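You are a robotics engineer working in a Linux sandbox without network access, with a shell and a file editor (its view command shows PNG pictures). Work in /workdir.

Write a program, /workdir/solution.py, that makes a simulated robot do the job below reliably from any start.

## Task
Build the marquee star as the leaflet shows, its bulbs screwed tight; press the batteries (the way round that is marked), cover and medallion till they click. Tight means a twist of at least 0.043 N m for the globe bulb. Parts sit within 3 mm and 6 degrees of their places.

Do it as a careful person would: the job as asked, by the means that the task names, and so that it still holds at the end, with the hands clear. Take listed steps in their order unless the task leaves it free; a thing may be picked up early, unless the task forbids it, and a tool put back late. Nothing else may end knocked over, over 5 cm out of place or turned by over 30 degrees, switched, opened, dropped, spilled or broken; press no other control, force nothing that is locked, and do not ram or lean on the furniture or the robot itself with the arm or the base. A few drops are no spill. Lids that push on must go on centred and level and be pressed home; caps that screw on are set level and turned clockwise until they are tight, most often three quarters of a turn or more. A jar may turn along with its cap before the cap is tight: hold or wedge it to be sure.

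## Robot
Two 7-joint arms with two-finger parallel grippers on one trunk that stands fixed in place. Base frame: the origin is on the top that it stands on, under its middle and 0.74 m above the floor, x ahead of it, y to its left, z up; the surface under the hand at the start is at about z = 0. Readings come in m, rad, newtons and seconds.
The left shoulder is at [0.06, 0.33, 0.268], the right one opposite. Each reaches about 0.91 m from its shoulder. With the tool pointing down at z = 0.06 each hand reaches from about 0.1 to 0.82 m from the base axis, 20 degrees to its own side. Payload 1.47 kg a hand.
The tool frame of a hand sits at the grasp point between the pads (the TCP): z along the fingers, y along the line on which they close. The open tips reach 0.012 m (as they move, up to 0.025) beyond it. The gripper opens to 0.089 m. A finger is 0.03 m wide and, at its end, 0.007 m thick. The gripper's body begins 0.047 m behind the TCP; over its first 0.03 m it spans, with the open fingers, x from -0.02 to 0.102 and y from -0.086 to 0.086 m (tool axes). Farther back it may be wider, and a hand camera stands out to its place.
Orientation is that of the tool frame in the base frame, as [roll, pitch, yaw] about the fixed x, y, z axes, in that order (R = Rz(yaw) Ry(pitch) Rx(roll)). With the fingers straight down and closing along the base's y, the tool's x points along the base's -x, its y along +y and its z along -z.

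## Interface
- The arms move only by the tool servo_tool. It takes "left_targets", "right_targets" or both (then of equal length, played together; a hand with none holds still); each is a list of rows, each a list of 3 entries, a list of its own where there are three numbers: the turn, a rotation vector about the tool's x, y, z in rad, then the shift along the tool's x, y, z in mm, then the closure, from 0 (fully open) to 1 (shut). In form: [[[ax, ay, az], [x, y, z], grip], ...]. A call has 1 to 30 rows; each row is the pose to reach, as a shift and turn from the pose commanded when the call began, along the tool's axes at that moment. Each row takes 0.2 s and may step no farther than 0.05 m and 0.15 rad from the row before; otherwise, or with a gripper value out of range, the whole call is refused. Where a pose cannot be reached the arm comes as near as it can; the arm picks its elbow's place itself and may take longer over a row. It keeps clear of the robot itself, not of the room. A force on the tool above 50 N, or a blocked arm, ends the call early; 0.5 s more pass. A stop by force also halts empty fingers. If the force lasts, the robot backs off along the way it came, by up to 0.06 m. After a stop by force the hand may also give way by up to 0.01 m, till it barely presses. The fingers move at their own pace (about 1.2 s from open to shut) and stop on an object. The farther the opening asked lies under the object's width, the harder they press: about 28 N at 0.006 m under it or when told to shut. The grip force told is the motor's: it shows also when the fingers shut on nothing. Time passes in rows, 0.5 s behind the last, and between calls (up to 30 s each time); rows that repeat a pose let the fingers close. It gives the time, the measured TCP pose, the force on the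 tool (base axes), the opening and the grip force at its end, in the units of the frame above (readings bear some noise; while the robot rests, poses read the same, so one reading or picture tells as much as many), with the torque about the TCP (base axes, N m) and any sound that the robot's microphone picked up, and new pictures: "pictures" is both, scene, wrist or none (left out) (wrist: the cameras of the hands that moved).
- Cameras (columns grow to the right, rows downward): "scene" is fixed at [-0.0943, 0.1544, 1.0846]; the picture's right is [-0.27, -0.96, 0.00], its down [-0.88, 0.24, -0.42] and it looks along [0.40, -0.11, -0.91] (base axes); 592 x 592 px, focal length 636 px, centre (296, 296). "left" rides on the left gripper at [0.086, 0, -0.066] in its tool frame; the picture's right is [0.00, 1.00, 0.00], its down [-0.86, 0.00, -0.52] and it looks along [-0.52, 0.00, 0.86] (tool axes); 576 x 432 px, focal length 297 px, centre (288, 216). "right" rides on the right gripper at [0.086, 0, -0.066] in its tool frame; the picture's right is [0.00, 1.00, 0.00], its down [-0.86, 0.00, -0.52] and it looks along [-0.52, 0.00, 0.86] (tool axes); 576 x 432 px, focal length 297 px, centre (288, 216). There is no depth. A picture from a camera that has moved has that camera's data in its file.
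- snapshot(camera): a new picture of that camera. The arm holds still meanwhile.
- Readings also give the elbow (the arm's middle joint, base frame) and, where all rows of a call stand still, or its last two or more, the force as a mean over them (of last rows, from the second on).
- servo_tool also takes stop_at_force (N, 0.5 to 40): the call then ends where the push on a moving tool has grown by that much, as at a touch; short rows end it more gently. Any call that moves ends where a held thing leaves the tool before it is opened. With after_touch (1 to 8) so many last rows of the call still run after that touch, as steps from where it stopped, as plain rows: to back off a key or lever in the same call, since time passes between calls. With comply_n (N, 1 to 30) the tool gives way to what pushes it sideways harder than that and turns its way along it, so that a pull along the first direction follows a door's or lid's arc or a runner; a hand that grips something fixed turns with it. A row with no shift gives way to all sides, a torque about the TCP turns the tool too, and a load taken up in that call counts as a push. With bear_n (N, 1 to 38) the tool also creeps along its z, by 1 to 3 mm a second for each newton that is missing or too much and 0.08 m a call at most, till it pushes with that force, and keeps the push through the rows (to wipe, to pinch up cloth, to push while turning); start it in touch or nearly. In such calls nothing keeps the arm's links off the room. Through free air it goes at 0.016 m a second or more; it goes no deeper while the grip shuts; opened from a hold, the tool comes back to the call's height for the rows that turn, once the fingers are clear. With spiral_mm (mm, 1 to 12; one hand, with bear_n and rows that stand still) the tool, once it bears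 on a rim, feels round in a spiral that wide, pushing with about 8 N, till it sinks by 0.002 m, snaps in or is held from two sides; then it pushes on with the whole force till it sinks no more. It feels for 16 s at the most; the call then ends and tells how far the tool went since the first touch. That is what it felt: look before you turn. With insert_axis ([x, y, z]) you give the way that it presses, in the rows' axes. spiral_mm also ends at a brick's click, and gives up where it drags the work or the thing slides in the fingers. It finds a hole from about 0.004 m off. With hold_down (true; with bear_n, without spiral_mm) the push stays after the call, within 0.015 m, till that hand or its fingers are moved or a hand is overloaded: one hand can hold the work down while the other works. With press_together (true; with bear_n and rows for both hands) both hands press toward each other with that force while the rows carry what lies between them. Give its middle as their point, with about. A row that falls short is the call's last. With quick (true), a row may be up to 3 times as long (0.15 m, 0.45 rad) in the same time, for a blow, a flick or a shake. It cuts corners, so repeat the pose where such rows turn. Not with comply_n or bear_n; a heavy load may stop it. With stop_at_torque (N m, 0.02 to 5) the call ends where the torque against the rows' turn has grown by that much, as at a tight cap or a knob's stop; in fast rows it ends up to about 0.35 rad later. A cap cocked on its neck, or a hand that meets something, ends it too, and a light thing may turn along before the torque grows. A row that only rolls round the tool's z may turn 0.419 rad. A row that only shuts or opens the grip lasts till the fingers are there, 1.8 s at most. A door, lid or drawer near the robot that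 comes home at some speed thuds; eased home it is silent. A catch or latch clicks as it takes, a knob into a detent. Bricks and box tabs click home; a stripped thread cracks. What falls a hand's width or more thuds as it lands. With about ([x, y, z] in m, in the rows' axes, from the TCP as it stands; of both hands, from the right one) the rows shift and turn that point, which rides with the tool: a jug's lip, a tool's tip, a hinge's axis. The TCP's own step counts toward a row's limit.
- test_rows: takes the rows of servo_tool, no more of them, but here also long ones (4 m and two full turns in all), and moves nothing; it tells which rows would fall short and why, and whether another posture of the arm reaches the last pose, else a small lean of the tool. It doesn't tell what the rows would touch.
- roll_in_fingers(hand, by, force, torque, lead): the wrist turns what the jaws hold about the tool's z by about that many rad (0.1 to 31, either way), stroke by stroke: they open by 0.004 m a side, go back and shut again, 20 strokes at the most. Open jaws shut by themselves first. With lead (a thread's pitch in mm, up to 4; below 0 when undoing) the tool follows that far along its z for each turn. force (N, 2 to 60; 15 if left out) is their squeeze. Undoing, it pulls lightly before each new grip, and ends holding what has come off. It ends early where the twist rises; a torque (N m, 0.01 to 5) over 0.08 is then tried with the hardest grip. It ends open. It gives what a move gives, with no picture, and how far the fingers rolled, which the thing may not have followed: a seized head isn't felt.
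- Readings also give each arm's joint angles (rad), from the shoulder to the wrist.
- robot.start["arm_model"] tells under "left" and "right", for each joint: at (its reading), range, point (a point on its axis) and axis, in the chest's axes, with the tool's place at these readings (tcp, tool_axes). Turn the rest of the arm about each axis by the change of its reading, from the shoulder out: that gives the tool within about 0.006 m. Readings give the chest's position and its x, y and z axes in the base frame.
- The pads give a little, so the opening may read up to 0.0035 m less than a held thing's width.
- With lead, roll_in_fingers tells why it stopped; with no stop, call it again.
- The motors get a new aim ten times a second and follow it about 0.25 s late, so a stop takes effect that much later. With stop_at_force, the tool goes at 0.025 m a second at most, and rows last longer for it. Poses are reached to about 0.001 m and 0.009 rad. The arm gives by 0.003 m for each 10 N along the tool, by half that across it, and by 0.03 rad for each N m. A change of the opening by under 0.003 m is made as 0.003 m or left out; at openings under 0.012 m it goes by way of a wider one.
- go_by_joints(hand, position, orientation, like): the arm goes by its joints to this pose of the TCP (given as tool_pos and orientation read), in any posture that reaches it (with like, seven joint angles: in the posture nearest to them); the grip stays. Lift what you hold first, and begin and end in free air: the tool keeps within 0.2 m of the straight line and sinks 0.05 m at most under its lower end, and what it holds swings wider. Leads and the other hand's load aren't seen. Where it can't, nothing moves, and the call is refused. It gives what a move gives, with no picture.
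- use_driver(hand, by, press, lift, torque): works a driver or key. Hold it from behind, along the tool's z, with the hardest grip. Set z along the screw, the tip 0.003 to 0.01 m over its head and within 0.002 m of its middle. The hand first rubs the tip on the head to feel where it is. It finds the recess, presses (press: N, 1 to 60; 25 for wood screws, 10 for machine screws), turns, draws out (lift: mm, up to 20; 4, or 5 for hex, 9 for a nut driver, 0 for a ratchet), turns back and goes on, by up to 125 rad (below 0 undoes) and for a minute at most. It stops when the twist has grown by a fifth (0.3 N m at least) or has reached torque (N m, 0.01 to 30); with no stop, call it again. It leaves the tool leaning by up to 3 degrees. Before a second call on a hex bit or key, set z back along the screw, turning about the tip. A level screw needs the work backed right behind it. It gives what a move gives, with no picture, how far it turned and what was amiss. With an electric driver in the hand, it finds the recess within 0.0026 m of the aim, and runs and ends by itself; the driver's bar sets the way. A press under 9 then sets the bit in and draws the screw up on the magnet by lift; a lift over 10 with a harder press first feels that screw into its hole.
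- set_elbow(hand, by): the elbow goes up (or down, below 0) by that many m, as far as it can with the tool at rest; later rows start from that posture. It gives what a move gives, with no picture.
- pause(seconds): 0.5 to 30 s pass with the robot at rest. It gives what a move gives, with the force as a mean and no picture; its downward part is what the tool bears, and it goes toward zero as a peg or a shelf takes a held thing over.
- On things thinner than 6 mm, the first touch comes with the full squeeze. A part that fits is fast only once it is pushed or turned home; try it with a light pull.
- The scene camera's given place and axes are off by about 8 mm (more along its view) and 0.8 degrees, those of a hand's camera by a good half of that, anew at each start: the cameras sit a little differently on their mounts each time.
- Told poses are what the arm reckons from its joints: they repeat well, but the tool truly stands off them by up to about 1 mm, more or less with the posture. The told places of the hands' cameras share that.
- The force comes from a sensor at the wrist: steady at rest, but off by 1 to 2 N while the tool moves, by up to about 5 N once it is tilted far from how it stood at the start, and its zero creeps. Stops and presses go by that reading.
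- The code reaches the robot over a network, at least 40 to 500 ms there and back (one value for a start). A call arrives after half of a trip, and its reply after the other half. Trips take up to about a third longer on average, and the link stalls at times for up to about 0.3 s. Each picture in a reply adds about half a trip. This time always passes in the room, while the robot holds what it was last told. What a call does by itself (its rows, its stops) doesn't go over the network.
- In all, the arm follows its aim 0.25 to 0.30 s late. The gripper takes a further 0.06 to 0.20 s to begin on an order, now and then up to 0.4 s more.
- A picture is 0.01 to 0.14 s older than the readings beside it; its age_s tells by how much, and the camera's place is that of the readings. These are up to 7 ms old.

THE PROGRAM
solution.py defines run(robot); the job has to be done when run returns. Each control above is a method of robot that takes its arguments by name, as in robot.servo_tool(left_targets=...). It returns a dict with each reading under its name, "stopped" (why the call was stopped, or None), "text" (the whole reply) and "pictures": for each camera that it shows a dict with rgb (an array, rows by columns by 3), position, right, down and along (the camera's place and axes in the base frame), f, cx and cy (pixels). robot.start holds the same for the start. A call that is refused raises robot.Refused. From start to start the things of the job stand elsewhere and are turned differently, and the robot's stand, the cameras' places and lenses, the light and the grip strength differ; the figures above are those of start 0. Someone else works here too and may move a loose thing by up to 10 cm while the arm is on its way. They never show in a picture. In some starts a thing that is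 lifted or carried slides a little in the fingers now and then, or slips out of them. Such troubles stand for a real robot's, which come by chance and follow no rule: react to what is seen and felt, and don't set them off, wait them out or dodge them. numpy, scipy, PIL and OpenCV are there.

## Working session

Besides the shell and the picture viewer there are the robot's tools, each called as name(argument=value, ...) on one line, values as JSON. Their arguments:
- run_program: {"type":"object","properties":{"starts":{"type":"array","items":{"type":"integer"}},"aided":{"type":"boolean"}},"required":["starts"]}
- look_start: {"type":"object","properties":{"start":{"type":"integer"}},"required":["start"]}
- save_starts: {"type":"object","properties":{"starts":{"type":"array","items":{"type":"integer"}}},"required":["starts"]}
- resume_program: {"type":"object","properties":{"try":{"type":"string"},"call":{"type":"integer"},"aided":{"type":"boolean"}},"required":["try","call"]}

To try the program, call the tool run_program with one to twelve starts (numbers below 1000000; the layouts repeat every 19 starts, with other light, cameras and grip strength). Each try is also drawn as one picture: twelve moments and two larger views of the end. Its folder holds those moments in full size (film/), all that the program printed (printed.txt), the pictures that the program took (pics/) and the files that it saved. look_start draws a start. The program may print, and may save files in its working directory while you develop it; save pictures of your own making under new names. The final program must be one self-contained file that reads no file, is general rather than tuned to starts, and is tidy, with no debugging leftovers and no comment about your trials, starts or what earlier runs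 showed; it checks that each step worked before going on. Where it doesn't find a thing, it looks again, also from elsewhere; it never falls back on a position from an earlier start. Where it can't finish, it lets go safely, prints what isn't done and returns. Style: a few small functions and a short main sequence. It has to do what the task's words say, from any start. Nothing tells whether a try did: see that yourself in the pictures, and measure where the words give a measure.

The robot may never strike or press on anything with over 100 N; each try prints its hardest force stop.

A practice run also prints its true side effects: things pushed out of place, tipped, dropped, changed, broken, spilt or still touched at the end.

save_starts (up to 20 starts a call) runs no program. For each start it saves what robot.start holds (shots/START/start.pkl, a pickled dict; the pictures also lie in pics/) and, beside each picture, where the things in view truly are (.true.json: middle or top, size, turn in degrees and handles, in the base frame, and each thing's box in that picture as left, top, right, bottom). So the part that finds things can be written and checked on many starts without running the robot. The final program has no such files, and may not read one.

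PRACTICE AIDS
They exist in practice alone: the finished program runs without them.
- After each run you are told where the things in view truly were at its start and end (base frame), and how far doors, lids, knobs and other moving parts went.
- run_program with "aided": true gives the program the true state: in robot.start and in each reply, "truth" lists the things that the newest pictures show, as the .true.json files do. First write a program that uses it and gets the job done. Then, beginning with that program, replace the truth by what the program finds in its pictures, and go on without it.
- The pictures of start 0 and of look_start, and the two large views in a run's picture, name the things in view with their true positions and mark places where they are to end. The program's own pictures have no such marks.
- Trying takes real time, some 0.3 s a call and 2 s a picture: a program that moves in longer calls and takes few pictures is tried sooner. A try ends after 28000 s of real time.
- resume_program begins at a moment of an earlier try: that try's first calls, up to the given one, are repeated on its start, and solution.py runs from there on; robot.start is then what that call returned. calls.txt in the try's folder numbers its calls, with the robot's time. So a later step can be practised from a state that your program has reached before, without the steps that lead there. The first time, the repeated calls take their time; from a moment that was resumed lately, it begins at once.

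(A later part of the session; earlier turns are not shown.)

```bash
cd /workdir && wc -l src/*.py dev/*.py && cat src/a_geometry.py src/b_arm.py src/c_parts.py
```

```text
  137 src/a_geometry.py
  210 src/b_arm.py
  204 src/c_parts.py
  225 src/d_vision.py
  174 src/e_plan.py
  246 src/f_world.py
  197 src/g_handling.py
  186 src/h_job.py
   45 dev/base0.py
    5 dev/build.py
   32 dev/exp0.py
   18 dev/fake.py
   70 dev/hooks.py
   33 dev/kin0.py
   30 dev/lib.py
   12 dev/main_survey.py
   23 dev/rec.py
   29 dev/replay.py
   63 dev/vis0.py
 1939 total
"""Builds the marquee star: batteries, cover, face, five bulbs, medallion.

Lengths are in metres and angles in radians. A pose is a 4 x 4 matrix; most functions take stacks of them.
"""
from contextlib import suppress
from dataclasses import dataclass, field, replace
from itertools import islice

import cv2
import numpy as np
from numpy.linalg import inv, norm
from scipy import ndimage
from scipy.spatial import ConvexHull, KDTree
from scipy.spatial.distance import cdist
from scipy.spatial.transform import Rotation


class Setback(Exception):
    """A step did not work out; it may be tried again."""


# ---------------------------------------------------------------- geometry

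def vectors(x=0.0, y=0.0, z=0.0):
    return np.stack(np.broadcast_arrays(x, y, z), -1).astype(float)


def frame(position=(0, 0, 0), rotvec=(0, 0, 0)):
    position, rotvec = np.broadcast_arrays(np.asarray(position, float), np.asarray(rotvec, float))
    pose = np.zeros(position.shape[:-1] + (4, 4))
    pose[..., :3, :3] = Rotation.from_rotvec(np.array(rotvec).reshape(-1, 3)).as_matrix().reshape(pose[..., :3, :3].shape)
    pose[..., :3, 3] = position
    pose[..., 3, 3] = 1
    return pose


def shift(x=0.0, y=0.0, z=0.0):
    return frame(vectors(x, y, z))


def turn(x=0.0, y=0.0, z=0.0):
    return frame(rotvec=vectors(x, y, z))


def spot(pose):
    return pose[..., :3, 3]


def rotvec(pose):
    return Rotation.from_matrix(pose[..., :3, :3]).as_rotvec()


def heading(pose):
    return np.arctan2(pose[..., 1, 0], pose[..., 0, 0])


def slant(pose):
    """How far the pose's z is from pointing straight down."""
    return np.arccos(np.clip(-pose[..., 2, 2], -1, 1))


def apply(pose, points):
    return points @ np.swapaxes(pose[..., :3, :3], -1, -2) + pose[..., None, :3, 3]


def combine(*stacks):
    """Every product of one pose from each stack."""
    poses = np.eye(4)[None]
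    for stack in stacks:
        poses = (poses[:, None] @ np.reshape(stack, (-1, 4, 4))).reshape(-1, 4, 4)
    return poses


def between(start, goal, count):
    """Poses at even steps on the straight way to the goal."""
    step, parts = inv(start) @ goal, np.arange(1, count + 1)[:, None] / count
    return start @ frame(parts * spot(step), parts * rotvec(step))


def apart(pose, others, lever=0.03):
    """The distance between poses, with a turn counted at the end of a lever."""
    step = inv(pose) @ others
    return np.hypot(norm(spot(step), axis=-1), lever * norm(rotvec(step), axis=-1))


def unit(vector):
    return vector / np.maximum(norm(vector, axis=-1, keepdims=True), 1e-12)


def aimed(pose, direction):
    """The pose, turned the shortest way until its z has that direction."""
    local = direction @ pose[:3, :3]
    return pose @ frame(rotvec=unit(np.cross((0, 0, 1), local)) * np.arccos(np.clip(local[2], -1, 1)))


def level(pose, height):
    return shift(*spot(pose)[:2], height) @ turn(z=heading(pose))


def around(count):
    return np.arange(count) * 2 * np.pi / count


def ring(radius, z, count=24):
    return vectors(radius * np.cos(around(count)), radius * np.sin(around(count)), z)


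def star(outer, inner, z):
    return ring(np.array([outer, inner] * 5), z, 10)


def rectangle(half_x, half_y, z):
    return vectors(half_x * np.array([1, -1, -1, 1]), half_y * np.array([1, 1, -1, -1]), z)


def grid(x, y, z):
    return vectors(*np.meshgrid(x, y, z)).reshape(-1, 3)


def sheet(half_x, half_y, z, step=0.006):
    return grid(*(np.linspace(-half, half, int(2 * half / step) + 2) for half in (half_x, half_y)), z)


def sides(corners, step):
    """Points along a closed polygon, and its direction at each."""
    points, directions = [], []
    for start, end in zip(corners, np.roll(corners, -1, 0)):
        count = max(1, round(norm(end - start) / step))
        points.append(start + np.outer((np.arange(count) + 0.5) / count, end - start))
        directions.append(np.tile(unit(end - start), (count, 1)))
    return np.vstack(points), np.vstack(directions)


def spheres(points, radius=0.0):
    return np.c_[points, np.broadcast_to(radius, len(points))]


# ---------------------------------------------------------------- the robot

FULL_OPENING = 0.0887
DOWN = turn(y=np.pi)
CAMERA = frame((0.086, 0, -0.066), (0, -0.541, 0))
PARKED = np.array([0.45, 0.0, 0, 0.8, 0, 1.2, 0])
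LINK_RADII = np.array([.11, .08, .065, .065, .065, .07, .065, .06, .06, .06, .055, .05, .06, .06])
POST = np.vstack([spheres(ring(0.035, 0.025, 12) - (0.01, 0, 0), 0.025),
                  spheres(sheet(0.085, 0.012, 0.085, 0.015) - (0.028, 0, 0), 0.022),
                  spheres(np.linspace((-0.015, 0, 0.12), (-0.17, 0, 0.85), 26), 0.035)])


def fingertip(opening):
    """How far the fingertips reach beyond the TCP; the fingers swing on a parallelogram."""
    return np.sqrt(0.055 ** 2 - (opening / 2 - 0.0089) ** 2) - 0.0297


def hand_boxes(opening):
    """The hand as boxes (lowest corner, highest corner) on its +y side; it is symmetric."""
    tip, pad = fingertip(opening), opening / 2
    return np.array([[(-.016, pad, tip - .02), (.016, pad + .008, tip)],
                     [(-.016, pad, tip - .036), (.016, pad + .014, tip - .02)],
                     [(-.018, pad, tip - .049), (.018, pad + .025, tip - .036)],
                     [(-.02, pad, tip - .1), (.02, pad + .04, tip - .049)],
                     [(-.03, -.055, -.077), (.04, .055, -.047)],
                     [(-.045, -.06, -.15), (.045, .06, -.077)],
                     [(0, -.025, -.105), (.105, .025, -.047)]])


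def corners(boxes):
    both = np.concatenate([boxes, boxes * (1, -1, 1)])
    return np.array([grid(*box.T) for box in both])


class Chain:
    """Kinematics of one arm."""

    def __init__(self, model, chest):
        self.zero = np.array(model["at"])
        self.limits = np.array(model["range"])
        self.points = apply(chest, np.array(model["point"]))
        self.axes = unit(np.array(model["axis"])) @ chest[:3, :3].T
        self.crosses = np.cross(np.eye(3), self.axes[:, None])
        self.tool = chest @ frame(model["tcp"], Rotation.from_matrix(np.array(model["tool_axes"]).T).as_rotvec())
        self.shoulder, self.roll_sense = self.points[0], np.sign(self.axes[6] @ self.tool[:3, 2])

    def forward(self, joints):
        """Tool poses, and a point on and the axis of each joint."""
        angles, poses = (joints - self.zero)[..., None, None], np.tile(np.eye(4), (len(joints), 7, 1, 1))
        bends = np.sin(angles) * self.crosses + (1 - np.cos(angles)) * (self.crosses @ self.crosses)
        poses[..., :3, :3] += bends
        poses[..., :3, 3:] = -bends @ self.points[..., None]
        for index in range(1, 7):
            poses[:, index] = poses[:, index - 1] @ poses[:, index]
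        points, axes = ((poses[..., :3, :3] @ rays[..., None])[..., 0] for rays in (self.points, self.axes))
        return poses[:, 6] @ self.tool, points + spot(poses), axes

    def solve(self, poses, seeds):
        """Joint angles near the seeds, and whether they reach the poses."""
        joints, low, high = seeds.copy(), self.limits[:, 0] + 0.06, self.limits[:, 1] - 0.06
        low[3], high[3] = 0.55, 2.98
        for damping in np.geomspace(3e-3, 1e-5, 22):
            tool, points, axes = self.forward(joints)
            error = np.c_[spot(poses) - spot(tool), 0.3 * (poses[:, :3, 2] - tool[:, :3, 2])]
            if abs(error).max(initial=0) < 1e-5:
                break
            jacobian = np.concatenate([np.cross(axes, spot(tool)[:, None] - points),
                                       0.3 * np.cross(axes, tool[:, None, :3, 2])], -1)
            square = jacobian.transpose(0, 2, 1) @ jacobian + damping * np.eye(6)
            step = (jacobian @ np.linalg.solve(square, error[..., None]))[..., 0]
            joints = np.clip(joints + step / np.maximum(1, abs(step).max(1, keepdims=True) / 0.5), low, high)
        roll = heading(inv(tool) @ poses) * self.roll_sense
        joints[:, 6] = (joints[:, 6] + roll + np.pi) % (2 * np.pi) - np.pi
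        return joints, (norm(error, axis=1) < 1e-3) & (abs(joints[:, 6]) < high[6])

    def seeds(self, poses, swivel):
        wrist = spot(poses @ shift(z=-0.25)) - self.shoulder
        joints = np.tile([swivel, -0.3, -swivel, 2.1, 0, 0.9, 0], (len(poses), 1))
        joints[:, 0] += self.axes[0, 2] * np.arctan2(wrist[:, 1], wrist[:, 0])
        return joints

    def strain(self, joints):
        """A cost for postures that are near a joint's end, stretched out or low at the elbow."""
        room = np.minimum(joints - self.limits[:, 0], self.limits[:, 1] - joints)
        room[:, 3] = np.minimum(room[:, 3], joints[:, 3] - 0.55)
        drop = 0.3 - (self.forward(joints)[1][:, 3, 2] - self.shoulder[2])
        return (np.maximum(0, 1 - room / 0.4) ** 2).sum(1) + 0.1 * joints[:, 2] ** 2 + 0.03 * joints[:, 4] ** 2 + drop

    def links(self, joints):
        """Centres of the spheres (LINK_RADII) that hold the links from the shoulder to the flange, and the elbow's sides."""
        tool, points, axes = self.forward(joints)
        knots = np.stack([points[:, 0], points[:, 3], points[:, 5], points[:, 6], spot(tool @ shift(z=-0.19))], 1)
        place = np.array([0, .25, .5, .75, 1, 1.2, 1.4, 1.6, 1.8, 2, 3, 4])
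        weights = np.maximum(0, 1 - abs(place[:, None] - np.arange(5)))
        elbow = points[:, 3:4] + np.array([[-0.075], [0.075]]) * axes[:, 3:4]
        return np.concatenate([weights @ knots, elbow], 1)


class Arm:
    """One arm: its commands and its latest readings."""

    def __init__(self, robot, name):
        self.robot, self.name = robot, name
        chest = frame(robot.start["chest position"],
                      Rotation.from_matrix(np.array(robot.start["chest axes"]).T).as_rotvec())
        self.chain = Chain(robot.start["arm_model"][name], chest)
        column = np.linspace(self.chain.shoulder * (1, 1, 0), self.chain.shoulder, 9)
        self.pedestal = np.vstack([spheres(column, 0.055), spheres(ring(0.06, 0, 16) + column[0], 0.012)])
        self.mount, self.doubt = np.eye(4), 0.008
        self.load, self.gripped, self.hold = None, None, None
        self.barred, self.clicked = [], False
        self.read(robot.start)
        self.aim, self.opening = self.pose, self.width

    def read(self, reply):
        self.reply = reply
        self.pose = frame(reply[self.name + "_tool_pos"],
                          Rotation.from_euler("xyz", reply[self.name + "_orientation"]).as_rotvec())
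        self.joints = np.array(reply[self.name + "_joint angles"])
        self.width = reply[self.name + "_gripper_width"]
        self.force, self.twist = np.array(reply[self.name + "_wrist_force"]), reply[self.name + "_wrist_torque"][2]
        self.clicked |= "snap" in str(reply.get("heard"))

    def body(self, joints):
        hand = apply(self.chain.forward(joints[None])[0][0], vectors(z=(-0.13, -0.08, -0.03)))
        return np.vstack([self.pedestal, spheres(self.chain.links(joints[None])[0], LINK_RADII), spheres(hand, 0.1)])

    def rows(self, poses):
        closure = float(np.clip(1 - self.opening / FULL_OPENING, 0, 1))
        return {self.name + "_targets": [[list(rotvec(step)), list(spot(step) * 1000), closure]
                                         for step in inv(self.aim) @ poses]}

    def can_follow(self, poses):
        return "fall short" not in self.robot.test_rows(**self.rows(poses))["text"]

    def is_at(self, poses):
        return apart(self.aim, poses, 0.06) < 0.012

    def shuns(self, poses):
        """Whether the poses are like one that the arm could not get to."""
        return np.any([apart(barred, poses, 0.1) < 0.03 for barred in self.barred], 0)

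    def play(self, poses, **options):
        """Plays one row for each pose; returns why the rows were stopped, if they were."""
        self.read(self.robot.servo_tool(**self.rows(poses), **options))
        way = np.vstack([between(start, goal, 10) for start, goal in zip([self.aim, *poses], poses)])
        if "bear_n" in options:
            way = way @ shift(z=spot(inv(way[-1]) @ self.pose)[2])
        self.aim = way[apart(self.pose, way, 0.1).argmin()] if self.reply["stopped"] else way[-1]
        if apart(self.aim, self.pose, 0.15) > 0.005:
            self.aim = self.pose
        return self.reply["stopped"]

    def move(self, goal, pace=0.025, **options):
        step = inv(self.aim) @ goal
        count = max(norm(spot(step)) / pace, norm(rotvec(step)) / 0.12)
        return self.play(between(self.aim, goal, int(np.clip(np.ceil(count), 1, 30))), **options)

    def reach(self, goal, **options):
        for _ in range(2):
            if self.move(goal, **options):
                break
            if apart(goal, self.pose) < 0.004:
                return
            self.aim = self.pose
        raise Setback(f"the {self.name} hand did not get there: {self.reply['stopped']}")

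    def rise(self, height):
        """Goes straight up out of a touch, after which the commanded pose is known only roughly."""
        stopped = self.move(shift(z=height) @ self.aim)
        self.aim = self.pose
        if stopped:
            raise Setback(f"the {self.name} hand is caught: {stopped}")

    def set_opening(self, opening):
        if opening != self.opening:
            self.opening = opening
            self.play(self.aim[None])

    def swing(self, joints):
        """Goes to the posture by the joints; returns whether the robot found a way."""
        goal = self.chain.forward(joints[None])[0][0]
        try:
            self.read(self.robot.go_by_joints(hand=self.name, position=list(spot(goal)), like=list(joints),
                                              orientation=list(Rotation.from_matrix(goal[:3, :3]).as_euler("xyz"))))
        except self.robot.Refused:
            return False
        self.aim = self.pose if self.reply["stopped"] else goal
        if self.reply["stopped"]:
            raise Setback(f"the {self.name} arm was stopped: {self.reply['stopped']}")
        return True

    def trace(self, joints):
        """Takes the tool in rows along the way to the posture; returns whether that could be done."""
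        way = self.chain.forward(np.linspace(self.joints, joints, 91)[1:])[0]
        if not self.can_follow(way[2::3]):
            return False
        if any(self.play(rows, stop_at_force=8) for rows in np.split(way, 3)):
            raise Setback(f"the {self.name} arm was stopped: {self.reply['stopped']}")
        return True

    def holds(self):
        """Whether the thing that was picked up is still between the fingers."""
        return self.load is not None and self.width > 0.004

    def check_load(self):
        if not self.holds():
            raise Setback(f"the {self.load.kind.name} has left the fingers")


# ---------------------------------------------------------------- the parts

@dataclass(eq=False)
class Kind:
    name: str
    solid: np.ndarray        # spheres that fill it
    probes: list             # (colour, whether it should show, points) groups that tell it; the first is its middle
    step: float              # how finely to search for it
    turns: np.ndarray        # the headings to try in a search
    edges: object = None     # gives (points, directions, colour that is stronger inside) groups for an eye point
    twins: np.ndarray = field(default_factory=lambda: np.eye(4)[None])  # turns that leave its outline as it is
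    marks: tuple = ()        # probes that tell the twins apart
    badge: tuple = ()        # a colour and its points, by which the mounted part marks the shell
    height: float = 0.0      # of its origin over what it rests on
    width: float = 0.0       # where it is gripped
    tips: float = 0.0        # how high the fingertips end there, in its own frame


RED, BLUE, YELLOW = np.array([(1, 0, 0), (0, 0, 1), (0, 0.65, -1)])
FIFTHS = turn(z=around(5))
SOCKETS = ring(0.072, 0, 5)
HOLES = np.array([(-.0665, .03, 0), (0, .03, 0), (.0665, .03, 0), (-.0333, -.03, 0), (.0333, -.03, 0)])
STANDS = frame(HOLES + (0, 0, 0.046), (0, np.pi, 0))
GLOBE = 0.02


def copies(points, places):
    return (points + places[:, None]).reshape(-1, 3)


def circle(radius, z, places=np.zeros((1, 3)), count=24):
    """Edge points of level circles; a negative radius makes holes."""
    return copies(ring(abs(radius), z, count), places), np.tile(np.cross((0, 0, radius), ring(1, 0, count)), (len(places), 1))


def silhouette(points, eye, step=0.003):
    """The outline of the convex hull of the points as it is seen from the eye."""
    sight = unit(points.mean(0) - eye)
    across = unit(np.cross(sight, (0.3, 0.5, 0.1)))
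    rays = (points - eye) / ((points - eye) @ sight)[:, None]
    return sides(points[ConvexHull(rays @ np.c_[across, np.cross(across, sight)]).vertices], step)


def shell_edges(eye):
    return [(*sides(star(0.1345, 0.0677, 0.042), 0.006), RED)]


def face_edges(eye):
    return [(*sides(star(0.125, 0.063, 0.0025), 0.006), BLUE), (*circle(-0.011, 0.0025, SOCKETS, 12), BLUE)]


def holder_edges(eye):
    return [(*sides(rectangle(0.095, 0.055, 0.019), 0.008), RED), (*circle(-0.0065, 0.019, HOLES, 12), RED)]


def cover_edges(eye):
    foot, along = sides(rectangle(0.029, 0.029, 0), 0.002)
    shown = (abs(foot[:, 1]) > 0.0285) & (eye[1] * np.sign(foot[:, 1]) > 0.06)
    return [(*sides(rectangle(0.0286, 0.0286, 0.016), 0.002), None), (foot[shown], along[shown], None)]


def medallion_edges(eye):
    points, along = circle(1, 0, count=40)
    facing = points @ unit(eye)
    return [(points[shown] * radius + (0, 0, z), along[shown], inside) for radius, z, shown, inside
            in ((0.0207, 0, facing > 0.2, None), (0.0207, 0.0192, facing < 2, None), (0.0107, 0.0235, facing < 0.15, RED))]


def battery_edges(eye):
    bands = [apply(turn(y=np.pi / 2), ring(0.007, x)) for x in (-0.025, 0.0238, 0.0095)]
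    groups = [(*silhouette(np.vstack(bands[:2]), eye), None)]
    for band in bands:
        outward = band * (0, 1, 1)
        shown = (unit(outward) * unit(eye - band)).sum(1) > 0.25
        groups.append((band[shown], np.cross((1, 0, 0), outward[shown]), None))
    return groups


def globe_edges(eye):
    sight, sine = unit(eye), GLOBE / norm(eye)
    across = unit(np.cross(sight, (0.3, 0.5, 0.1)))
    limb = GLOBE * ring(np.sqrt(1 - sine ** 2), sine, 96) @ np.array([across, np.cross(sight, across), sight])
    limb = limb[limb[:, 2] < 0.016]
    return [(limb, np.cross(sight, limb), None)]


def bulb_edges(eye):
    stem, along = silhouette(np.vstack([ring(0.0054, 0.024), ring(0.0054, 0.0368), ring(0.003, 0.04)]), eye, 0.001)
    shown = beside_globe(stem, eye) & (stem[:, 2] > 0.0255)
    return [*globe_edges(eye), (stem[shown], along[shown], YELLOW)]


def beside_globe(points, eye):
    """Whether points, given from the globe's middle, are not behind it."""
    return (norm(np.cross(unit(points - eye), eye), axis=-1) > GLOBE + 0.001) | (points @ eye > 0)


def leaflet_plane(across, up):
    points = grid(0, across, up)
    return points + vectors(x=0.55 * points[:, 2])


LEAFLET = Kind(
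    "leaflet",
    spheres(np.vstack([leaflet_plane(np.linspace(-.205, .205, 29), np.linspace(.005, .26, 20)),
                       grid(np.linspace(0.01, 0.19, 13), (-0.205, 0.205), 0),
                       grid(0.19, (-0.205, 0.205), np.linspace(0, 0.05, 5))]), 0.008),
    [("table", False, ring(0.02, 0.02, 4)),
     ("white", True, leaflet_plane(np.linspace(-0.2, 0.2, 9), 0.007)),
     ("white", True, leaflet_plane((-0.203, 0.203), np.linspace(0.02, 0.25, 5))),
     ("table", False, leaflet_plane(np.linspace(-0.18, 0.18, 4), (0.05, 0.15, 0.24))),
     ("table", True, grid(-0.012, np.linspace(-0.2, 0.2, 9), 0)),
     ("table", True, leaflet_plane((-0.225, 0.225), (0.0, 0.015)))],
    0.02, around(36))
SHELL = Kind(
    "shell",
    spheres(np.vstack([*(sides(star(0.133, 0.0665, z), 0.005)[0] for z in (0.041, 0.027, 0.013)),
                       star(0.1335, 0.066, 0.041), copies(ring(0.0085, 0.035, 10), SOCKETS),
                       copies(ring(0.0135, 0.027, 14), SOCKETS),
                       grid(np.linspace(-0.025, 0.025, 11), (-0.0277, 0.0277), 0.0203)]), 0.001),
    [("table", False, ring(0.05, 0.03, 10)),
     ("gold", True, sides(star(0.1305, 0.066, 0.042), 0.03)[0]),
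     ("table", False, ring(0.12, 0.042, 5)),
     ("table", True, sides(star(0.155, 0.08, 0.042), 0.03)[0])],
    0.012, around(50)[:10], shell_edges, FIFTHS,
    marks=(("red", True, grid((-0.015, 0.015), (-0.0145, -0.012, -0.0095), 0.007)),))
FACE = Kind(
    "face",
    spheres(np.vstack([*(sides(star(0.125 * part, 0.063 * part, 0.002), 0.007)[0] for part in np.linspace(0.3, 1, 8)),
                       star(0.125, 0.063, 0.002), ring(0.013, 0.019, 12)])),
    [("white", True, ring(0.035, 0.003, 8)),
     ("white", True, sides(star(0.112, 0.056, 0.003), 0.04)[0]),
     ("white", False, sides(star(0.14, 0.071, 0.003), 0.04)[0]),
     ("white", False, copies(ring(0.005, 0.002, 3), SOCKETS))],
    0.01, around(50)[:10], face_edges, FIFTHS, width=0.026, tips=0.005)
HOLDER = Kind(
    "holder", spheres(sheet(0.095, 0.055, 0.019)),
    [("wood", True, ring(0.018, 0.019, 6)),
     ("wood", True, sides(rectangle(0.089, 0.049, 0.019), 0.03)[0]),
     ("wood", False, sides(rectangle(0.106, 0.066, 0.012), 0.03)[0])],
    0.008, around(48)[:24], holder_edges, turn(z=around(2)),
    marks=(("wood", False, copies(ring(0.003, 0.019, 3), HOLES)),))
REST = Kind(
    "battery rest", spheres(sheet(0.035, 0.04, 0.004)),
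    [("table", False, ring(0.02, 0.004, 6)),
     ("wood", True, grid((-.028, -.014, 0, .014, .028), (-.036, -.005, .005, .036), .004)),
     ("table", True, sides(rectangle(0.042, 0.047, 0.002), 0.02)[0])],
    0.007, around(24)[:12])
BATTERY = Kind(
    "battery", spheres(vectors(x=np.linspace(-0.018, 0.018, 7)), 0.007),
    [("blue", True, ring(0.003, 0.003, 4)),
     ("blue", True, grid(np.linspace(-0.021, 0.005, 5), (-0.0045, 0, 0.0045), 0.002)),
     ("red", True, grid((0.012, 0.021), (-0.0045, 0.0045), 0.002)),
     ("blue", False, sides(rectangle(0.031, 0.011, 0), 0.01)[0])],
    0.003, around(36), battery_edges, badge=("red", grid((0.012, 0.021), (-0.0045, 0.0045), -0.002)),
    height=0.007, width=0.0138, tips=-0.0045)
COVER = Kind(
    "cover", spheres(np.vstack([sheet(0.029, 0.029, 0.016), sides(rectangle(0.029, 0.029, 0), 0.006)[0]])),
    [("dark", True, ring(0.015, 0.016, 6)),
     ("dark", True, sides(rectangle(0.025, 0.025, 0.016), 0.01)[0]),
     ("dark", True, rectangle(0.026, 0.026, 0.016)),
     ("dark", False, sides(rectangle(0.037, 0.037, 0.01), 0.012)[0])],
    0.005, around(32)[:8], cover_edges, width=0.0577, tips=0.005)
MEDALLION = Kind(
    "medallion", spheres(np.vstack([*(ring(0.021, z) for z in (0, 0.01, 0.02)), ring(0.011, 0.024, 12)])),
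    [("blue", True, ring(0.017, 0.02, 12)),
     ("warm", True, ring(0.0075, 0.0235, 8)),
     ("blue", False, ring(0.031, 0.012, 12))],
    0.004, around(1), medallion_edges, width=0.0413, tips=0.009)
BULB = Kind(
    "bulb", spheres(vectors(z=(0, 0.021, 0.028, 0.035)), (GLOBE, 0.008, 0.006, 0.006)),
    [("cream", True, ring(0.008, 0, 6)),
     ("cream", True, ring(0.016, 0, 12)),
     ("cream", False, ring(0.027, 0, 16))],
    0.005, around(1), bulb_edges, height=GLOBE, width=0.0393)
GLOBE_ALONE = replace(BULB, edges=globe_edges)

# Where the parts lie in the shell before they are pressed or screwed home, in the order of the leaflet.
SEATS = {BATTERY: shift(x=(-0.015, 0.015), z=0.018) @ turn(z=-np.pi / 2),
         COVER: shift(z=(0.0102,)) @ turn(z=np.pi / 2),
         FACE: shift(z=(0.028,)),
         BULB: frame(SOCKETS + (0, 0, 0.0655), (0, np.pi, 0)),
         MEDALLION: shift(z=(0.041,))}


class Thing:
    """A thing in the room, with the parts that have been mounted on it."""

    def __init__(self, kind, pose):
        self.kind, self.pose = kind, pose
        self.shape, self.marks, self.parts = kind.solid, list(kind.marks), []

    def solid(self):
        return spheres(apply(self.pose, self.shape[:, :3]), self.shape[:, 3])

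    def mount(self, kind, seat):
        self.parts.append((kind, seat))
        self.shape = np.vstack([self.shape, Thing(kind, seat).solid()])
        self.marks = [(kind.badge[0], True, apply(seat, kind.badge[1])) for seat in self.seats(kind) if kind.badge]

    def seats(self, kind):
        return [seat for mounted, seat in self.parts if mounted is kind]
```

```bash
cd /workdir && cat src/d_vision.py src/e_plan.py
```

```text
# ---------------------------------------------------------------- seeing

def ramp(value, off, on):
    return np.clip((value - off) / (on - off), 0, 1)


def balanced(rgb):
    """The picture, scaled so that the green table top has one fixed colour."""
    image = rgb.astype(np.float32) + 4
    pixels = cv2.blur(image, (5, 5))[::4, ::4].reshape(-1, 3)
    green = (pixels[:, 1] > 1.12 * pixels[:, 0]) & (pixels[:, 1] > 1.05 * pixels[:, 2]) & (pixels[:, 1] > 33)
    table = np.median(pixels[green], 0) if green.mean() > 0.01 else np.float32((70, 91, 77))
    return image / table * np.float32((0.77, 1, 0.85))


def colours(image):
    """How light each pixel is, and how well it matches each named colour, from 0 to 1."""
    red, green, blue = cv2.split(cv2.GaussianBlur(image, (0, 0), 0.7))
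    u, v, light = np.log(red / green), np.log(blue / green), np.maximum(red, green)
    pale = ramp(u, -0.13, -0.06) * ramp(u, 0.17, 0.12)
    return {"light": light,
            "table": ramp(u, -0.1, -0.17) * ramp(v, 0.05, -0.03) * ramp(v, -0.5, -0.35),
            "white": pale * ramp(v, -0.18, -0.11) * ramp(v, 0.15, 0.08) * ramp(light, 1.0, 1.4),
            "cream": pale * ramp(v, -0.5, -0.38) * ramp(v, -0.07, -0.14) * ramp(light, 0.7, 1.0),
            "wood": ramp(u, 0.1, 0.16) * ramp(v, -0.62, -0.5) * ramp(v, -0.1, -0.18) * ramp(light, 0.95, 1.25),
            "gold": ramp(u, -0.1, 0.02) * ramp(v, -0.33, -0.5),
            "brass": ramp(v, -0.15, -1.3),
            "warm": ramp(u, -0.02, 0.06) * ramp(v, -0.1, -0.25),
            "dark": ramp(u, -0.15, -0.07) * ramp(v, -0.25, -0.12) * ramp(v, 0.2, 0.1) * ramp(light, 1.2, 0.95),
            "blue": ramp(v, 0.04, 0.13) * ramp(u, 0.4, 0.25) * ramp(light, 1.6, 1.25),
            "red": ramp(u, 0.35, 0.6) * ramp(v, -0.45, -0.25)}


class View:
    """A hand camera's picture, with the pixels that the robot itself or the leaflet covers."""

    def __init__(self, picture, arm):
        axes = np.array([picture["right"], picture["down"], picture["along"]]).T
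        self.told = frame(picture["position"], Rotation.from_matrix(axes).as_rotvec())
        self.arm, self.tool = arm, arm.pose
        self.focal, self.centre = picture["f"], np.array([picture["cx"], picture["cy"]]) - 0.5
        self.image = balanced(picture["rgb"])
        self.colours = colours(self.image)
        self.open = np.zeros(self.image.shape[:2], np.uint8)
        self.open[2:-2, 2:-2] = 1
        fingers = hand_boxes(arm.width)[:4] + arm.doubt * np.array([[-1], [1]])
        for box in corners(fingers):
            self.hide(apply(self.tool, box))

    @property
    def camera(self):
        return self.told @ self.arm.mount

    def pixels(self, local):
        """Where points that are given in the camera's frame lie in the picture."""
        return local[..., :2] / np.maximum(local[..., 2:], 0.005) * self.focal + self.centre

    def hide(self, points):
        outline = cv2.convexHull(self.pixels(apply(inv(self.camera), points)).clip(-9e3, 9e3).astype(np.int32))
        cv2.fillConvexPoly(self.open, outline, 0)

    def hide_spheres(self, balls):
        local = apply(inv(self.camera), balls[:, :3])
        for centre, pixel, radius in zip(local, self.pixels(local), balls[:, 3]):
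            if centre[2] > radius + 0.01 and abs(pixel).max() < 2000:
                size = self.focal * radius / centre[2] * (norm(centre) / centre[2]) ** 0.5
                cv2.circle(self.open, (round(pixel[0]), round(pixel[1])), round(size), 0, -1)

    def index(self, pixels):
        height, width = self.open.shape
        return np.clip(pixels[..., 1] + 0.5, 0, height - 1).astype(int), np.clip(pixels[..., 0] + 0.5, 0, width - 1).astype(int)

    def probe(self, colour, points):
        """The colour's strength at points of the room, and the weight of each: 0 where it can't be seen."""
        local = (points - spot(self.camera)) @ self.camera[:3, :3]
        index = self.index(self.pixels(local))
        return self.colours[colour][index], self.open[index] * (0.2 / np.maximum(local[..., 2], 0.1)) ** 2

    def edges(self, kind, pose, reach):
        """Finds a model's edges (posed in the camera's frame): model points, pixels found and edge normals."""
        found, steps = [], np.arange(-reach - 2, reach + 2.1, 0.5)
        for points, directions, inside in kind.edges(spot(inv(pose))):
            pixels = self.pixels(apply(pose, points))
            along = unit(self.pixels(apply(pose, points + 1e-4 * unit(directions))) - pixels)
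            normals = np.c_[-along[:, 1], along[:, 0]]
            strips = (pixels[:, None, None] + normals[:, None, None] * steps[:, None]
                      + along[:, None, None] * np.array([-1, 0, 1])[:, None, None])
            profiles = np.stack([ndimage.map_coordinates(channel, [strips[..., 1], strips[..., 0]], order=1).mean(1)
                                 for channel in cv2.split(self.image)], -1)
            slopes = -2 * ndimage.gaussian_filter1d(profiles, 1.2, axis=1, order=1)
            strength = norm(slopes, axis=2) / 1.7 if inside is None else slopes @ inside
            rows, peak = np.arange(len(points)), (strength * np.exp(-(steps / reach) ** 2 / 2))[:, 3:-3].argmax(1) + 3
            peak = peak + (strength[rows, peak + 1] > strength[rows, peak]) - (strength[rows, peak - 1] > strength[rows, peak])
            before, top, after = (strength[rows, peak + k] for k in (-1, 0, 1))
            offsets = steps[peak] + 0.25 * np.clip((before - after) / np.minimum(before - 2 * top + after, -1e-6), -1, 1)
            edge = pixels + normals * offsets[:, None]
            shown = (self.open[self.index(pixels)] & self.open[self.index(edge)]) > 0
            edge[(top < 0.035) | (top < before) | (top < after)] = np.nan
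            found.append((points[shown], edge[shown], normals[shown]))
        return [np.vstack(part) for part in zip(*found)]


HEIGHTS = np.linspace(-1, 1, 10000)
DIRECTIONS = vectors(*np.sqrt(1 - HEIGHTS ** 2) * [f(2.39996 * np.arange(10000)) for f in (np.cos, np.sin)], HEIGHTS)


def share(views, colour, points):
    """The colour's strength at the points over all views; 0.5 where no view shows them."""
    strength, weight = np.swapaxes([view.probe(colour, points) for view in views], 0, 1)
    return ((strength * weight).sum(0) + 0.005) / (weight.sum(0) + 0.01)


def likeness(views, probes, poses):
    """How well the pictures match the probes at each pose, from 0 to 1."""
    total = 1.0
    for colour, present, points in probes:
        strength = share(views, colour, apply(poses, points)).mean(-1)
        total = total * (0.05 + 0.95 * (strength if present else 1 - strength))
    return total ** (1 / len(probes))


def nudged(pose, axes, change):
    """The pose after shifts and turns (six numbers) along the given axes, about its own origin."""
    pivot = frame(spot(pose), rotvec(axes))
    return pivot @ frame(change[..., :3], change[..., 3:6]) @ inv(pivot) @ pose


def settle(views, probes, pose, spread, axes=np.eye(4)):
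    """Climbs to the nearby pose that matches the probes best; returns it and its likeness."""
    random, spread = np.random.default_rng(0), np.asarray(spread, float)
    middle, width = np.zeros(6), np.ones(6)
    for _ in range(6):
        trials = np.vstack([middle, middle + width * random.normal(size=(300, 6))]) * (spread > 0)
        scores = likeness(views, probes, nudged(pose, axes, trials * spread))
        best = trials[np.argsort(0.004 * (trials ** 2).sum(1) - scores)[:30]]
        middle, width = best.mean(0), best.std(0) + 0.03
    pose = nudged(pose, axes, middle * spread)
    return pose, likeness(views, probes, pose)


def search(views, kind, places, count=1):
    """The best poses of a kind of thing over the places, apart from each other, each with its likeness."""
    middle = likeness(views, kind.probes[:1], frame(places))
    poses = combine(frame(places[np.argsort(-middle)[:np.clip((middle > 0.55).sum(), 1, 2500)]]), turn(z=kind.turns))
    scores = np.concatenate([likeness(views, kind.probes, part) for part in np.array_split(poses, len(poses) // 4000 + 1)])
    spread = (kind.step, kind.step, 0, 0, 0, np.diff(kind.turns).max(initial=0) / 2)
    found = []
    while len(found) < count + 2 and scores.max() > 0.3:
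        start = poses[scores.argmax()]
        pose, score = settle(views, kind.probes, start, spread)
        if all(norm(spot(pose) - spot(other)) > 0.025 for other, _ in found):
            found.append((pose, score))
        scores[cdist(spot(poses), [spot(start), spot(pose)]).min(1) < 0.02] = 0
    return sorted(found, key=lambda entry: -entry[1])


def fit_edges(views, kind, posed, spread, reaches):
    """Finds the unknowns for which the model, posed(unknowns) in each camera's frame, lies on the edges.

    Returns them and the share of the edge points in sight that agree.
    """
    spread = np.asarray(spread, float)
    unknowns = np.zeros(len(spread))
    for reach in reaches:
        found = [view.edges(kind, pose, reach) for view, pose in zip(views, posed(unknowns * spread))]

        def misses(values):
            return np.nan_to_num(np.concatenate([((view.pixels(apply(pose, points)) - pixels) * normals).sum(1)
                                                 for view, pose, (points, pixels, normals)
                                                 in zip(views, posed(values * spread), found)]), nan=99)

        miss = misses(unknowns)
        slopes = np.array([misses(unknowns + 0.01 * step) - miss for step in np.eye(len(spread))]).T / 0.01
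        step = np.zeros(len(spread))
        for _ in range(5):
            weighted = slopes.T / (1 + ((miss + slopes @ step) / (0.25 * reach)) ** 2) ** 2 / 0.7 ** 2
            step = -np.linalg.solve(weighted @ slopes + np.eye(len(spread)), weighted @ miss + unknowns)
        unknowns = unknowns + step
    return unknowns * spread, (abs(misses(unknowns)) < 1).sum() / max(len(miss), 25)


def refine(views, kind, pose, spread, axes=np.eye(4), reaches=(7, 5, 3, 2, 2)):
    change, support = fit_edges(views, kind, lambda change: [inv(view.camera) @ nudged(pose, axes, change) for view in views],
                                spread, reaches)
    return nudged(pose, axes, change), support


def pointing(position, direction):
    """A bulb's pose: z along its stem, y level."""
    return frame(position) @ turn(z=np.arctan2(direction[1], direction[0])) @ turn(y=np.arccos(np.clip(direction[2], -1, 1)))


def open_ends(views, pose):
    """Positive if the cover's x runs through its open ends: only a skirt is much darker at its foot than the table."""
    evidence = 0.0
    for side, sign in zip(pose @ turn(z=around(4)), (1, -1, 1, -1)):
        lines = apply(side @ shift(z=(-0.004, 0.0035, 0.01)), grid(0.029, np.linspace(-0.02, 0.02, 21), 0))
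        for view in views:
            facing = unit(spot(view.camera) - lines[1, 10]) @ side[:3, 0]
            light, weight = view.probe("light", lines)
            dip = np.log(light[1] ** 2 / light[0] / light[2])
            evidence += sign * max(0, facing - 0.2) * ((dip + 0.45) * weight.min(0)).mean()
    return evidence


def find_stem(views, pose, directions, bias):
    """The bulb's pose with its stem along the direction in which the pictures best show a brass outline."""
    depths = np.r_[np.tile(np.linspace(0.026, 0.034, 6), 2), [0.035] * 7][:, None]
    angles = np.r_[[-1] * 6, [1] * 6, np.linspace(-0.75, 0.75, 7)][:, None] * np.pi / 2
    axis, total, weights = directions[:, None] * depths, 0.0, 0.01
    for view in views:
        eye = spot(view.camera) - spot(pose)
        sight = unit(eye - axis)
        side = unit(np.cross(directions[:, None], sight))
        outward = np.cos(angles) * np.cross(sight, side) + np.sin(angles) * side
        gap = max(0.001, 1.5 * norm(eye) / view.focal)
        inner, weight = view.probe("brass", spot(pose) + axis + (0.0054 - gap) * outward)
        outer, _ = view.probe("brass", spot(pose) + axis + (0.0054 + gap) * outward)
        shown = beside_globe(axis + 0.0054 * outward, eye)
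        total = total + ((np.minimum(inner - outer, 0.5) - 0.05) * weight * shown).mean(1)
        weights += weight.max()
    pose = aimed(pose, directions[np.argmax(total / weights + bias)])
    return refine(views, BULB, pose, (0.0005, 0.0005, 0.0005, 0.05, 0.05, 0), pose, (6, 4, 3, 2))[0]


# ---------------------------------------------------------------- keeping clear

def roomy(distances, obstacles):
    """Gaps to obstacles (centre, radius, margin); what lies within a margin counts only in part."""
    gaps = distances - obstacles[:, 3:4]
    return np.maximum(gaps - obstacles[:, 4:], 0.28 * gaps).min(initial=0.03)


def hand_clearance(poses, opening, obstacles, bounds):
    """The gap between the hand at each pose and the obstacles and bounds (planes)."""
    boxes = hand_boxes(opening)
    gaps = (bounds[:, 3] - apply(poses, corners(boxes).reshape(-1, 3)) @ bounds[:, :3].T).min((1, 2), initial=0.03)
    middles, halves = boxes.mean(1), (boxes[:, 1] - boxes[:, 0]) / 2
    for index, back in enumerate(inv(poses)):
        local = apply(back, obstacles[:, :3])
        local[:, 1] = abs(local[:, 1])
        near = (abs(local - (0.03, 0, -0.06)).max(1) - obstacles[:, 3] < 0.14)
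        outside = norm(np.maximum(abs(local[near, None] - middles) - halves, 0), axis=2)
        gaps[index] = min(gaps[index], roomy(outside, obstacles[near]))
    return gaps


def sphere_clearance(centres, radii, obstacles, bounds):
    """The gap between each set of spheres and the obstacles and bounds."""
    gaps = (bounds[:, 3] - centres @ bounds[:, :3].T - np.outer(radii, norm(bounds[:, :3], axis=1))).min((1, 2))
    tall = obstacles[obstacles[:, 2] + obstacles[:, 3] > (centres[..., 2] - radii).min(initial=1) - 0.05]
    return np.minimum(gaps, [roomy(cdist(tall[:, :3], group) - radii, tall) for group in centres])


def link_clearance(arm, joints, obstacles, bounds):
    return sphere_clearance(arm.chain.links(joints)[:, 4:], LINK_RADII[4:], obstacles, bounds)


def crowding(gaps, least, ample):
    return np.where(gaps < least, np.inf, 2 * np.maximum(0, (ample - gaps) / (ample - least)) ** 2)


def posture_costs(arm, joints, obstacles, bounds):
    return arm.chain.strain(joints) + crowding(link_clearance(arm, joints, obstacles, bounds), 0.005, 0.025)


def postures(world, arm, poses):
    """The cost of the arm's best posture for each tool pose (infinite if there is none), and its joints."""
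    chain, obstacles = arm.chain, world.obstacles(arm, parked=True)
    costs, best = np.full(len(poses), np.inf), np.zeros((len(poses), 7))
    for swivel in (0.0, 0.7, -0.7, 1.4, -1.4):
        todo = np.flatnonzero((costs > 0.4) & (norm(spot(poses @ shift(z=-0.247)) - chain.shoulder, axis=1) < 0.73))
        joints, reached = chain.solve(poses[todo], chain.seeds(poses[todo], swivel))
        todo, joints = todo[reached], joints[reached]
        cost = posture_costs(arm, joints, obstacles, world.bounds)
        better = cost < costs[todo]
        costs[todo[better]], best[todo[better]] = cost[better], joints[better]
    return costs, best


def rate(world, arm, poses, opening, ignore=(), approach=None):
    """The cost of working at each tool pose, coming straight from the approach poses."""
    obstacles = world.obstacles(arm, ignore, parked=True)
    costs = np.where((slant(poses) > 0.8) | arm.shuns(poses), np.inf, 1.2 * slant(poses))
    free = np.flatnonzero(np.isfinite(costs))
    costs[free] += crowding(hand_clearance(poses[free], opening, obstacles, world.bounds), 0.001, 0.008)
    free = np.flatnonzero(np.isfinite(costs))
    strain, joints = postures(world, arm, poses[free])
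    costs[free] += strain
    if approach is not None:
        free, joints = free[np.isfinite(strain)], joints[np.isfinite(strain)]
        above, reached = arm.chain.solve(approach[free], joints)
        reached &= abs(above - joints).max(1, initial=0) < 1.0
        costs[free] += np.where(reached, posture_costs(arm, above, obstacles, world.bounds) / 2, np.inf)
        for poses_on_way in (approach[free], (approach[free] + poses[free]) / 2):
            costs[free] += crowding(hand_clearance(poses_on_way, opening, obstacles, world.bounds), 0.001, 0.008)
    return costs


def way_clearance(world, arm, joints):
    """The gap to the surroundings at each of a series of postures, with what the hand holds."""
    tools, obstacles = arm.chain.forward(joints)[0], world.obstacles(arm)
    bounds = np.vstack([world.bounds, (0, 0, -1, -0.035)])
    gaps = np.minimum(link_clearance(arm, joints, obstacles, world.bounds), hand_clearance(tools, arm.width, obstacles, bounds))
    if arm.load:
        solid = arm.load.kind.solid[::1 + len(arm.load.kind.solid) // 120]
        gaps = np.minimum(gaps, sphere_clearance(apply(tools @ arm.hold, solid[:, :3]), solid[:, 3], obstacles, bounds))
    return gaps


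def routes(arm, goal):
    """Ways through joint space to the goal posture: the direct one, then ever higher and wider ones."""
    ends = np.array([arm.joints, goal])
    yield ends
    tools = arm.chain.forward(ends)[0]
    for outward in (0.0, 0.08, -0.08):
        for height in (0.04, 0.08, 0.14, 0.22, 0.32):
            away = outward * unit((spot(tools) - arm.chain.shoulder) * (1, 1, 0))
            rise = np.maximum(0, spot(tools)[:, 2].min() + height - spot(tools)[:, 2])
            raised, _ = arm.chain.solve(frame(away + vectors(z=rise)) @ tools, ends)
            raised[:, 6] = ends[:, 6]
            yield np.array([ends[0], *raised, ends[1]])
            middle = np.array([raised[:, 0].mean(), -0.2, 0, 2.0, 0, 1.35, ends[:, 6].mean()])
            yield np.array([ends[0], raised[0], middle, raised[1], ends[1]])


def legs(arm, start, end):
    """Splits a joint move until the tool stays near the straight line in each piece."""
    path = spot(arm.chain.forward(np.linspace(start, end, 9))[0])
    line = np.linspace(path[0], path[-1], 9)
    if norm(path - line, axis=1).max() < 0.12 and path[:, 2].min() > line[:, 2].min() - 0.03:
        return [end] if abs(end - start).max() > 0.004 else []
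    return legs(arm, start, (start + end) / 2) + legs(arm, (start + end) / 2, end)


def clear_routes(world, arm, goal):
    """The routes that are amply clear as they come, then those that are barely clear, the clearest first."""
    ample, narrow = min(0.018, way_clearance(world, arm, np.array([arm.joints, goal])).min() - 0.002), []
    for route in routes(arm, goal):
        way = np.vstack([np.linspace(a, b, int(abs(b - a).max() / 0.07) + 3) for a, b in zip(route, route[1:])])
        gap = way_clearance(world, arm, way).min()
        if gap >= ample:
            yield route
        elif gap >= 0.004:
            narrow.append((gap, route))
    yield from (route for _, route in sorted(narrow, key=lambda entry: -entry[0]))


def go_to_posture(world, arm, goal):
    """Follows a clear route, or ever higher ones where the robot refuses; returns whether the arm got there."""
    for refusals in range(6):
        found = list(islice(clear_routes(world, arm, goal), 2 * refusals + 1))
        if not found:
            return False
        way = [joints for start, end in zip(found[-1], found[-1][1:]) for joints in legs(arm, start, end)]
        if all(arm.swing(joints) or refusals > 2 and arm.trace(joints) for joints in way):
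            return True
    return False


def park(world, arm):
    goal = np.append(PARKED[:6], np.clip(arm.joints[6], -2.5, 2.5))
    if abs(arm.joints - goal)[:6].max() > 0.1 and not go_to_posture(world, arm, goal):
        raise Setback(f"can't get the {arm.name} arm out of the way")


def travel(world, arm, pose, working):
    """Takes the tool to the pose, in a posture that gets straight on to the working pose; returns whether it could."""
    costs, joints = postures(world, arm, working[None])
    joints, reached = arm.chain.solve(pose[None], joints)
    if np.isfinite(costs[0]) and reached[0] and not arm.shuns(working):
        park(world, world.other(arm))
        if go_to_posture(world, arm, joints[0]) and arm.can_follow(between(arm.aim, working, 6)):
            return True
        arm.barred.append(working)
    return False


def travel_to_best(world, arm, poses, costs, height=0.0):
    """Takes the tool that high over the cheapest pose that it can get to; returns that pose's number."""
    for index in np.argsort(costs)[:np.isfinite(costs).sum()][:20]:
        if travel(world, arm, shift(z=height) @ poses[index], poses[index]):
            return index
    raise Setback(f"the {arm.name} arm can't get there")


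def viewpoint(camera, yaw, lean):
    """The tool pose that puts its camera there, looking down and leaning toward the yaw."""
    return frame(camera) @ turn(z=yaw) @ turn(y=-lean) @ DOWN @ inv(CAMERA)


def vantage(world, arm, target, height, yaw):
    """Takes the hand to where it looks at the target from that high, as near to the yaw and upright as it can."""
    yaws, tilts = np.array([0, 0.5, -0.5, 1, -1, 2, -2, 3]), np.array([0, 0.3, -0.3, 0.6])
    poses = combine(frame(target), turn(z=yaw + yaws), turn(y=tilts), DOWN, shift(z=-height))
    costs = rate(world, arm, poses, FULL_OPENING + 0.02) + np.repeat(abs(yaws), len(tilts))
    travel_to_best(world, arm, poses, costs)
```

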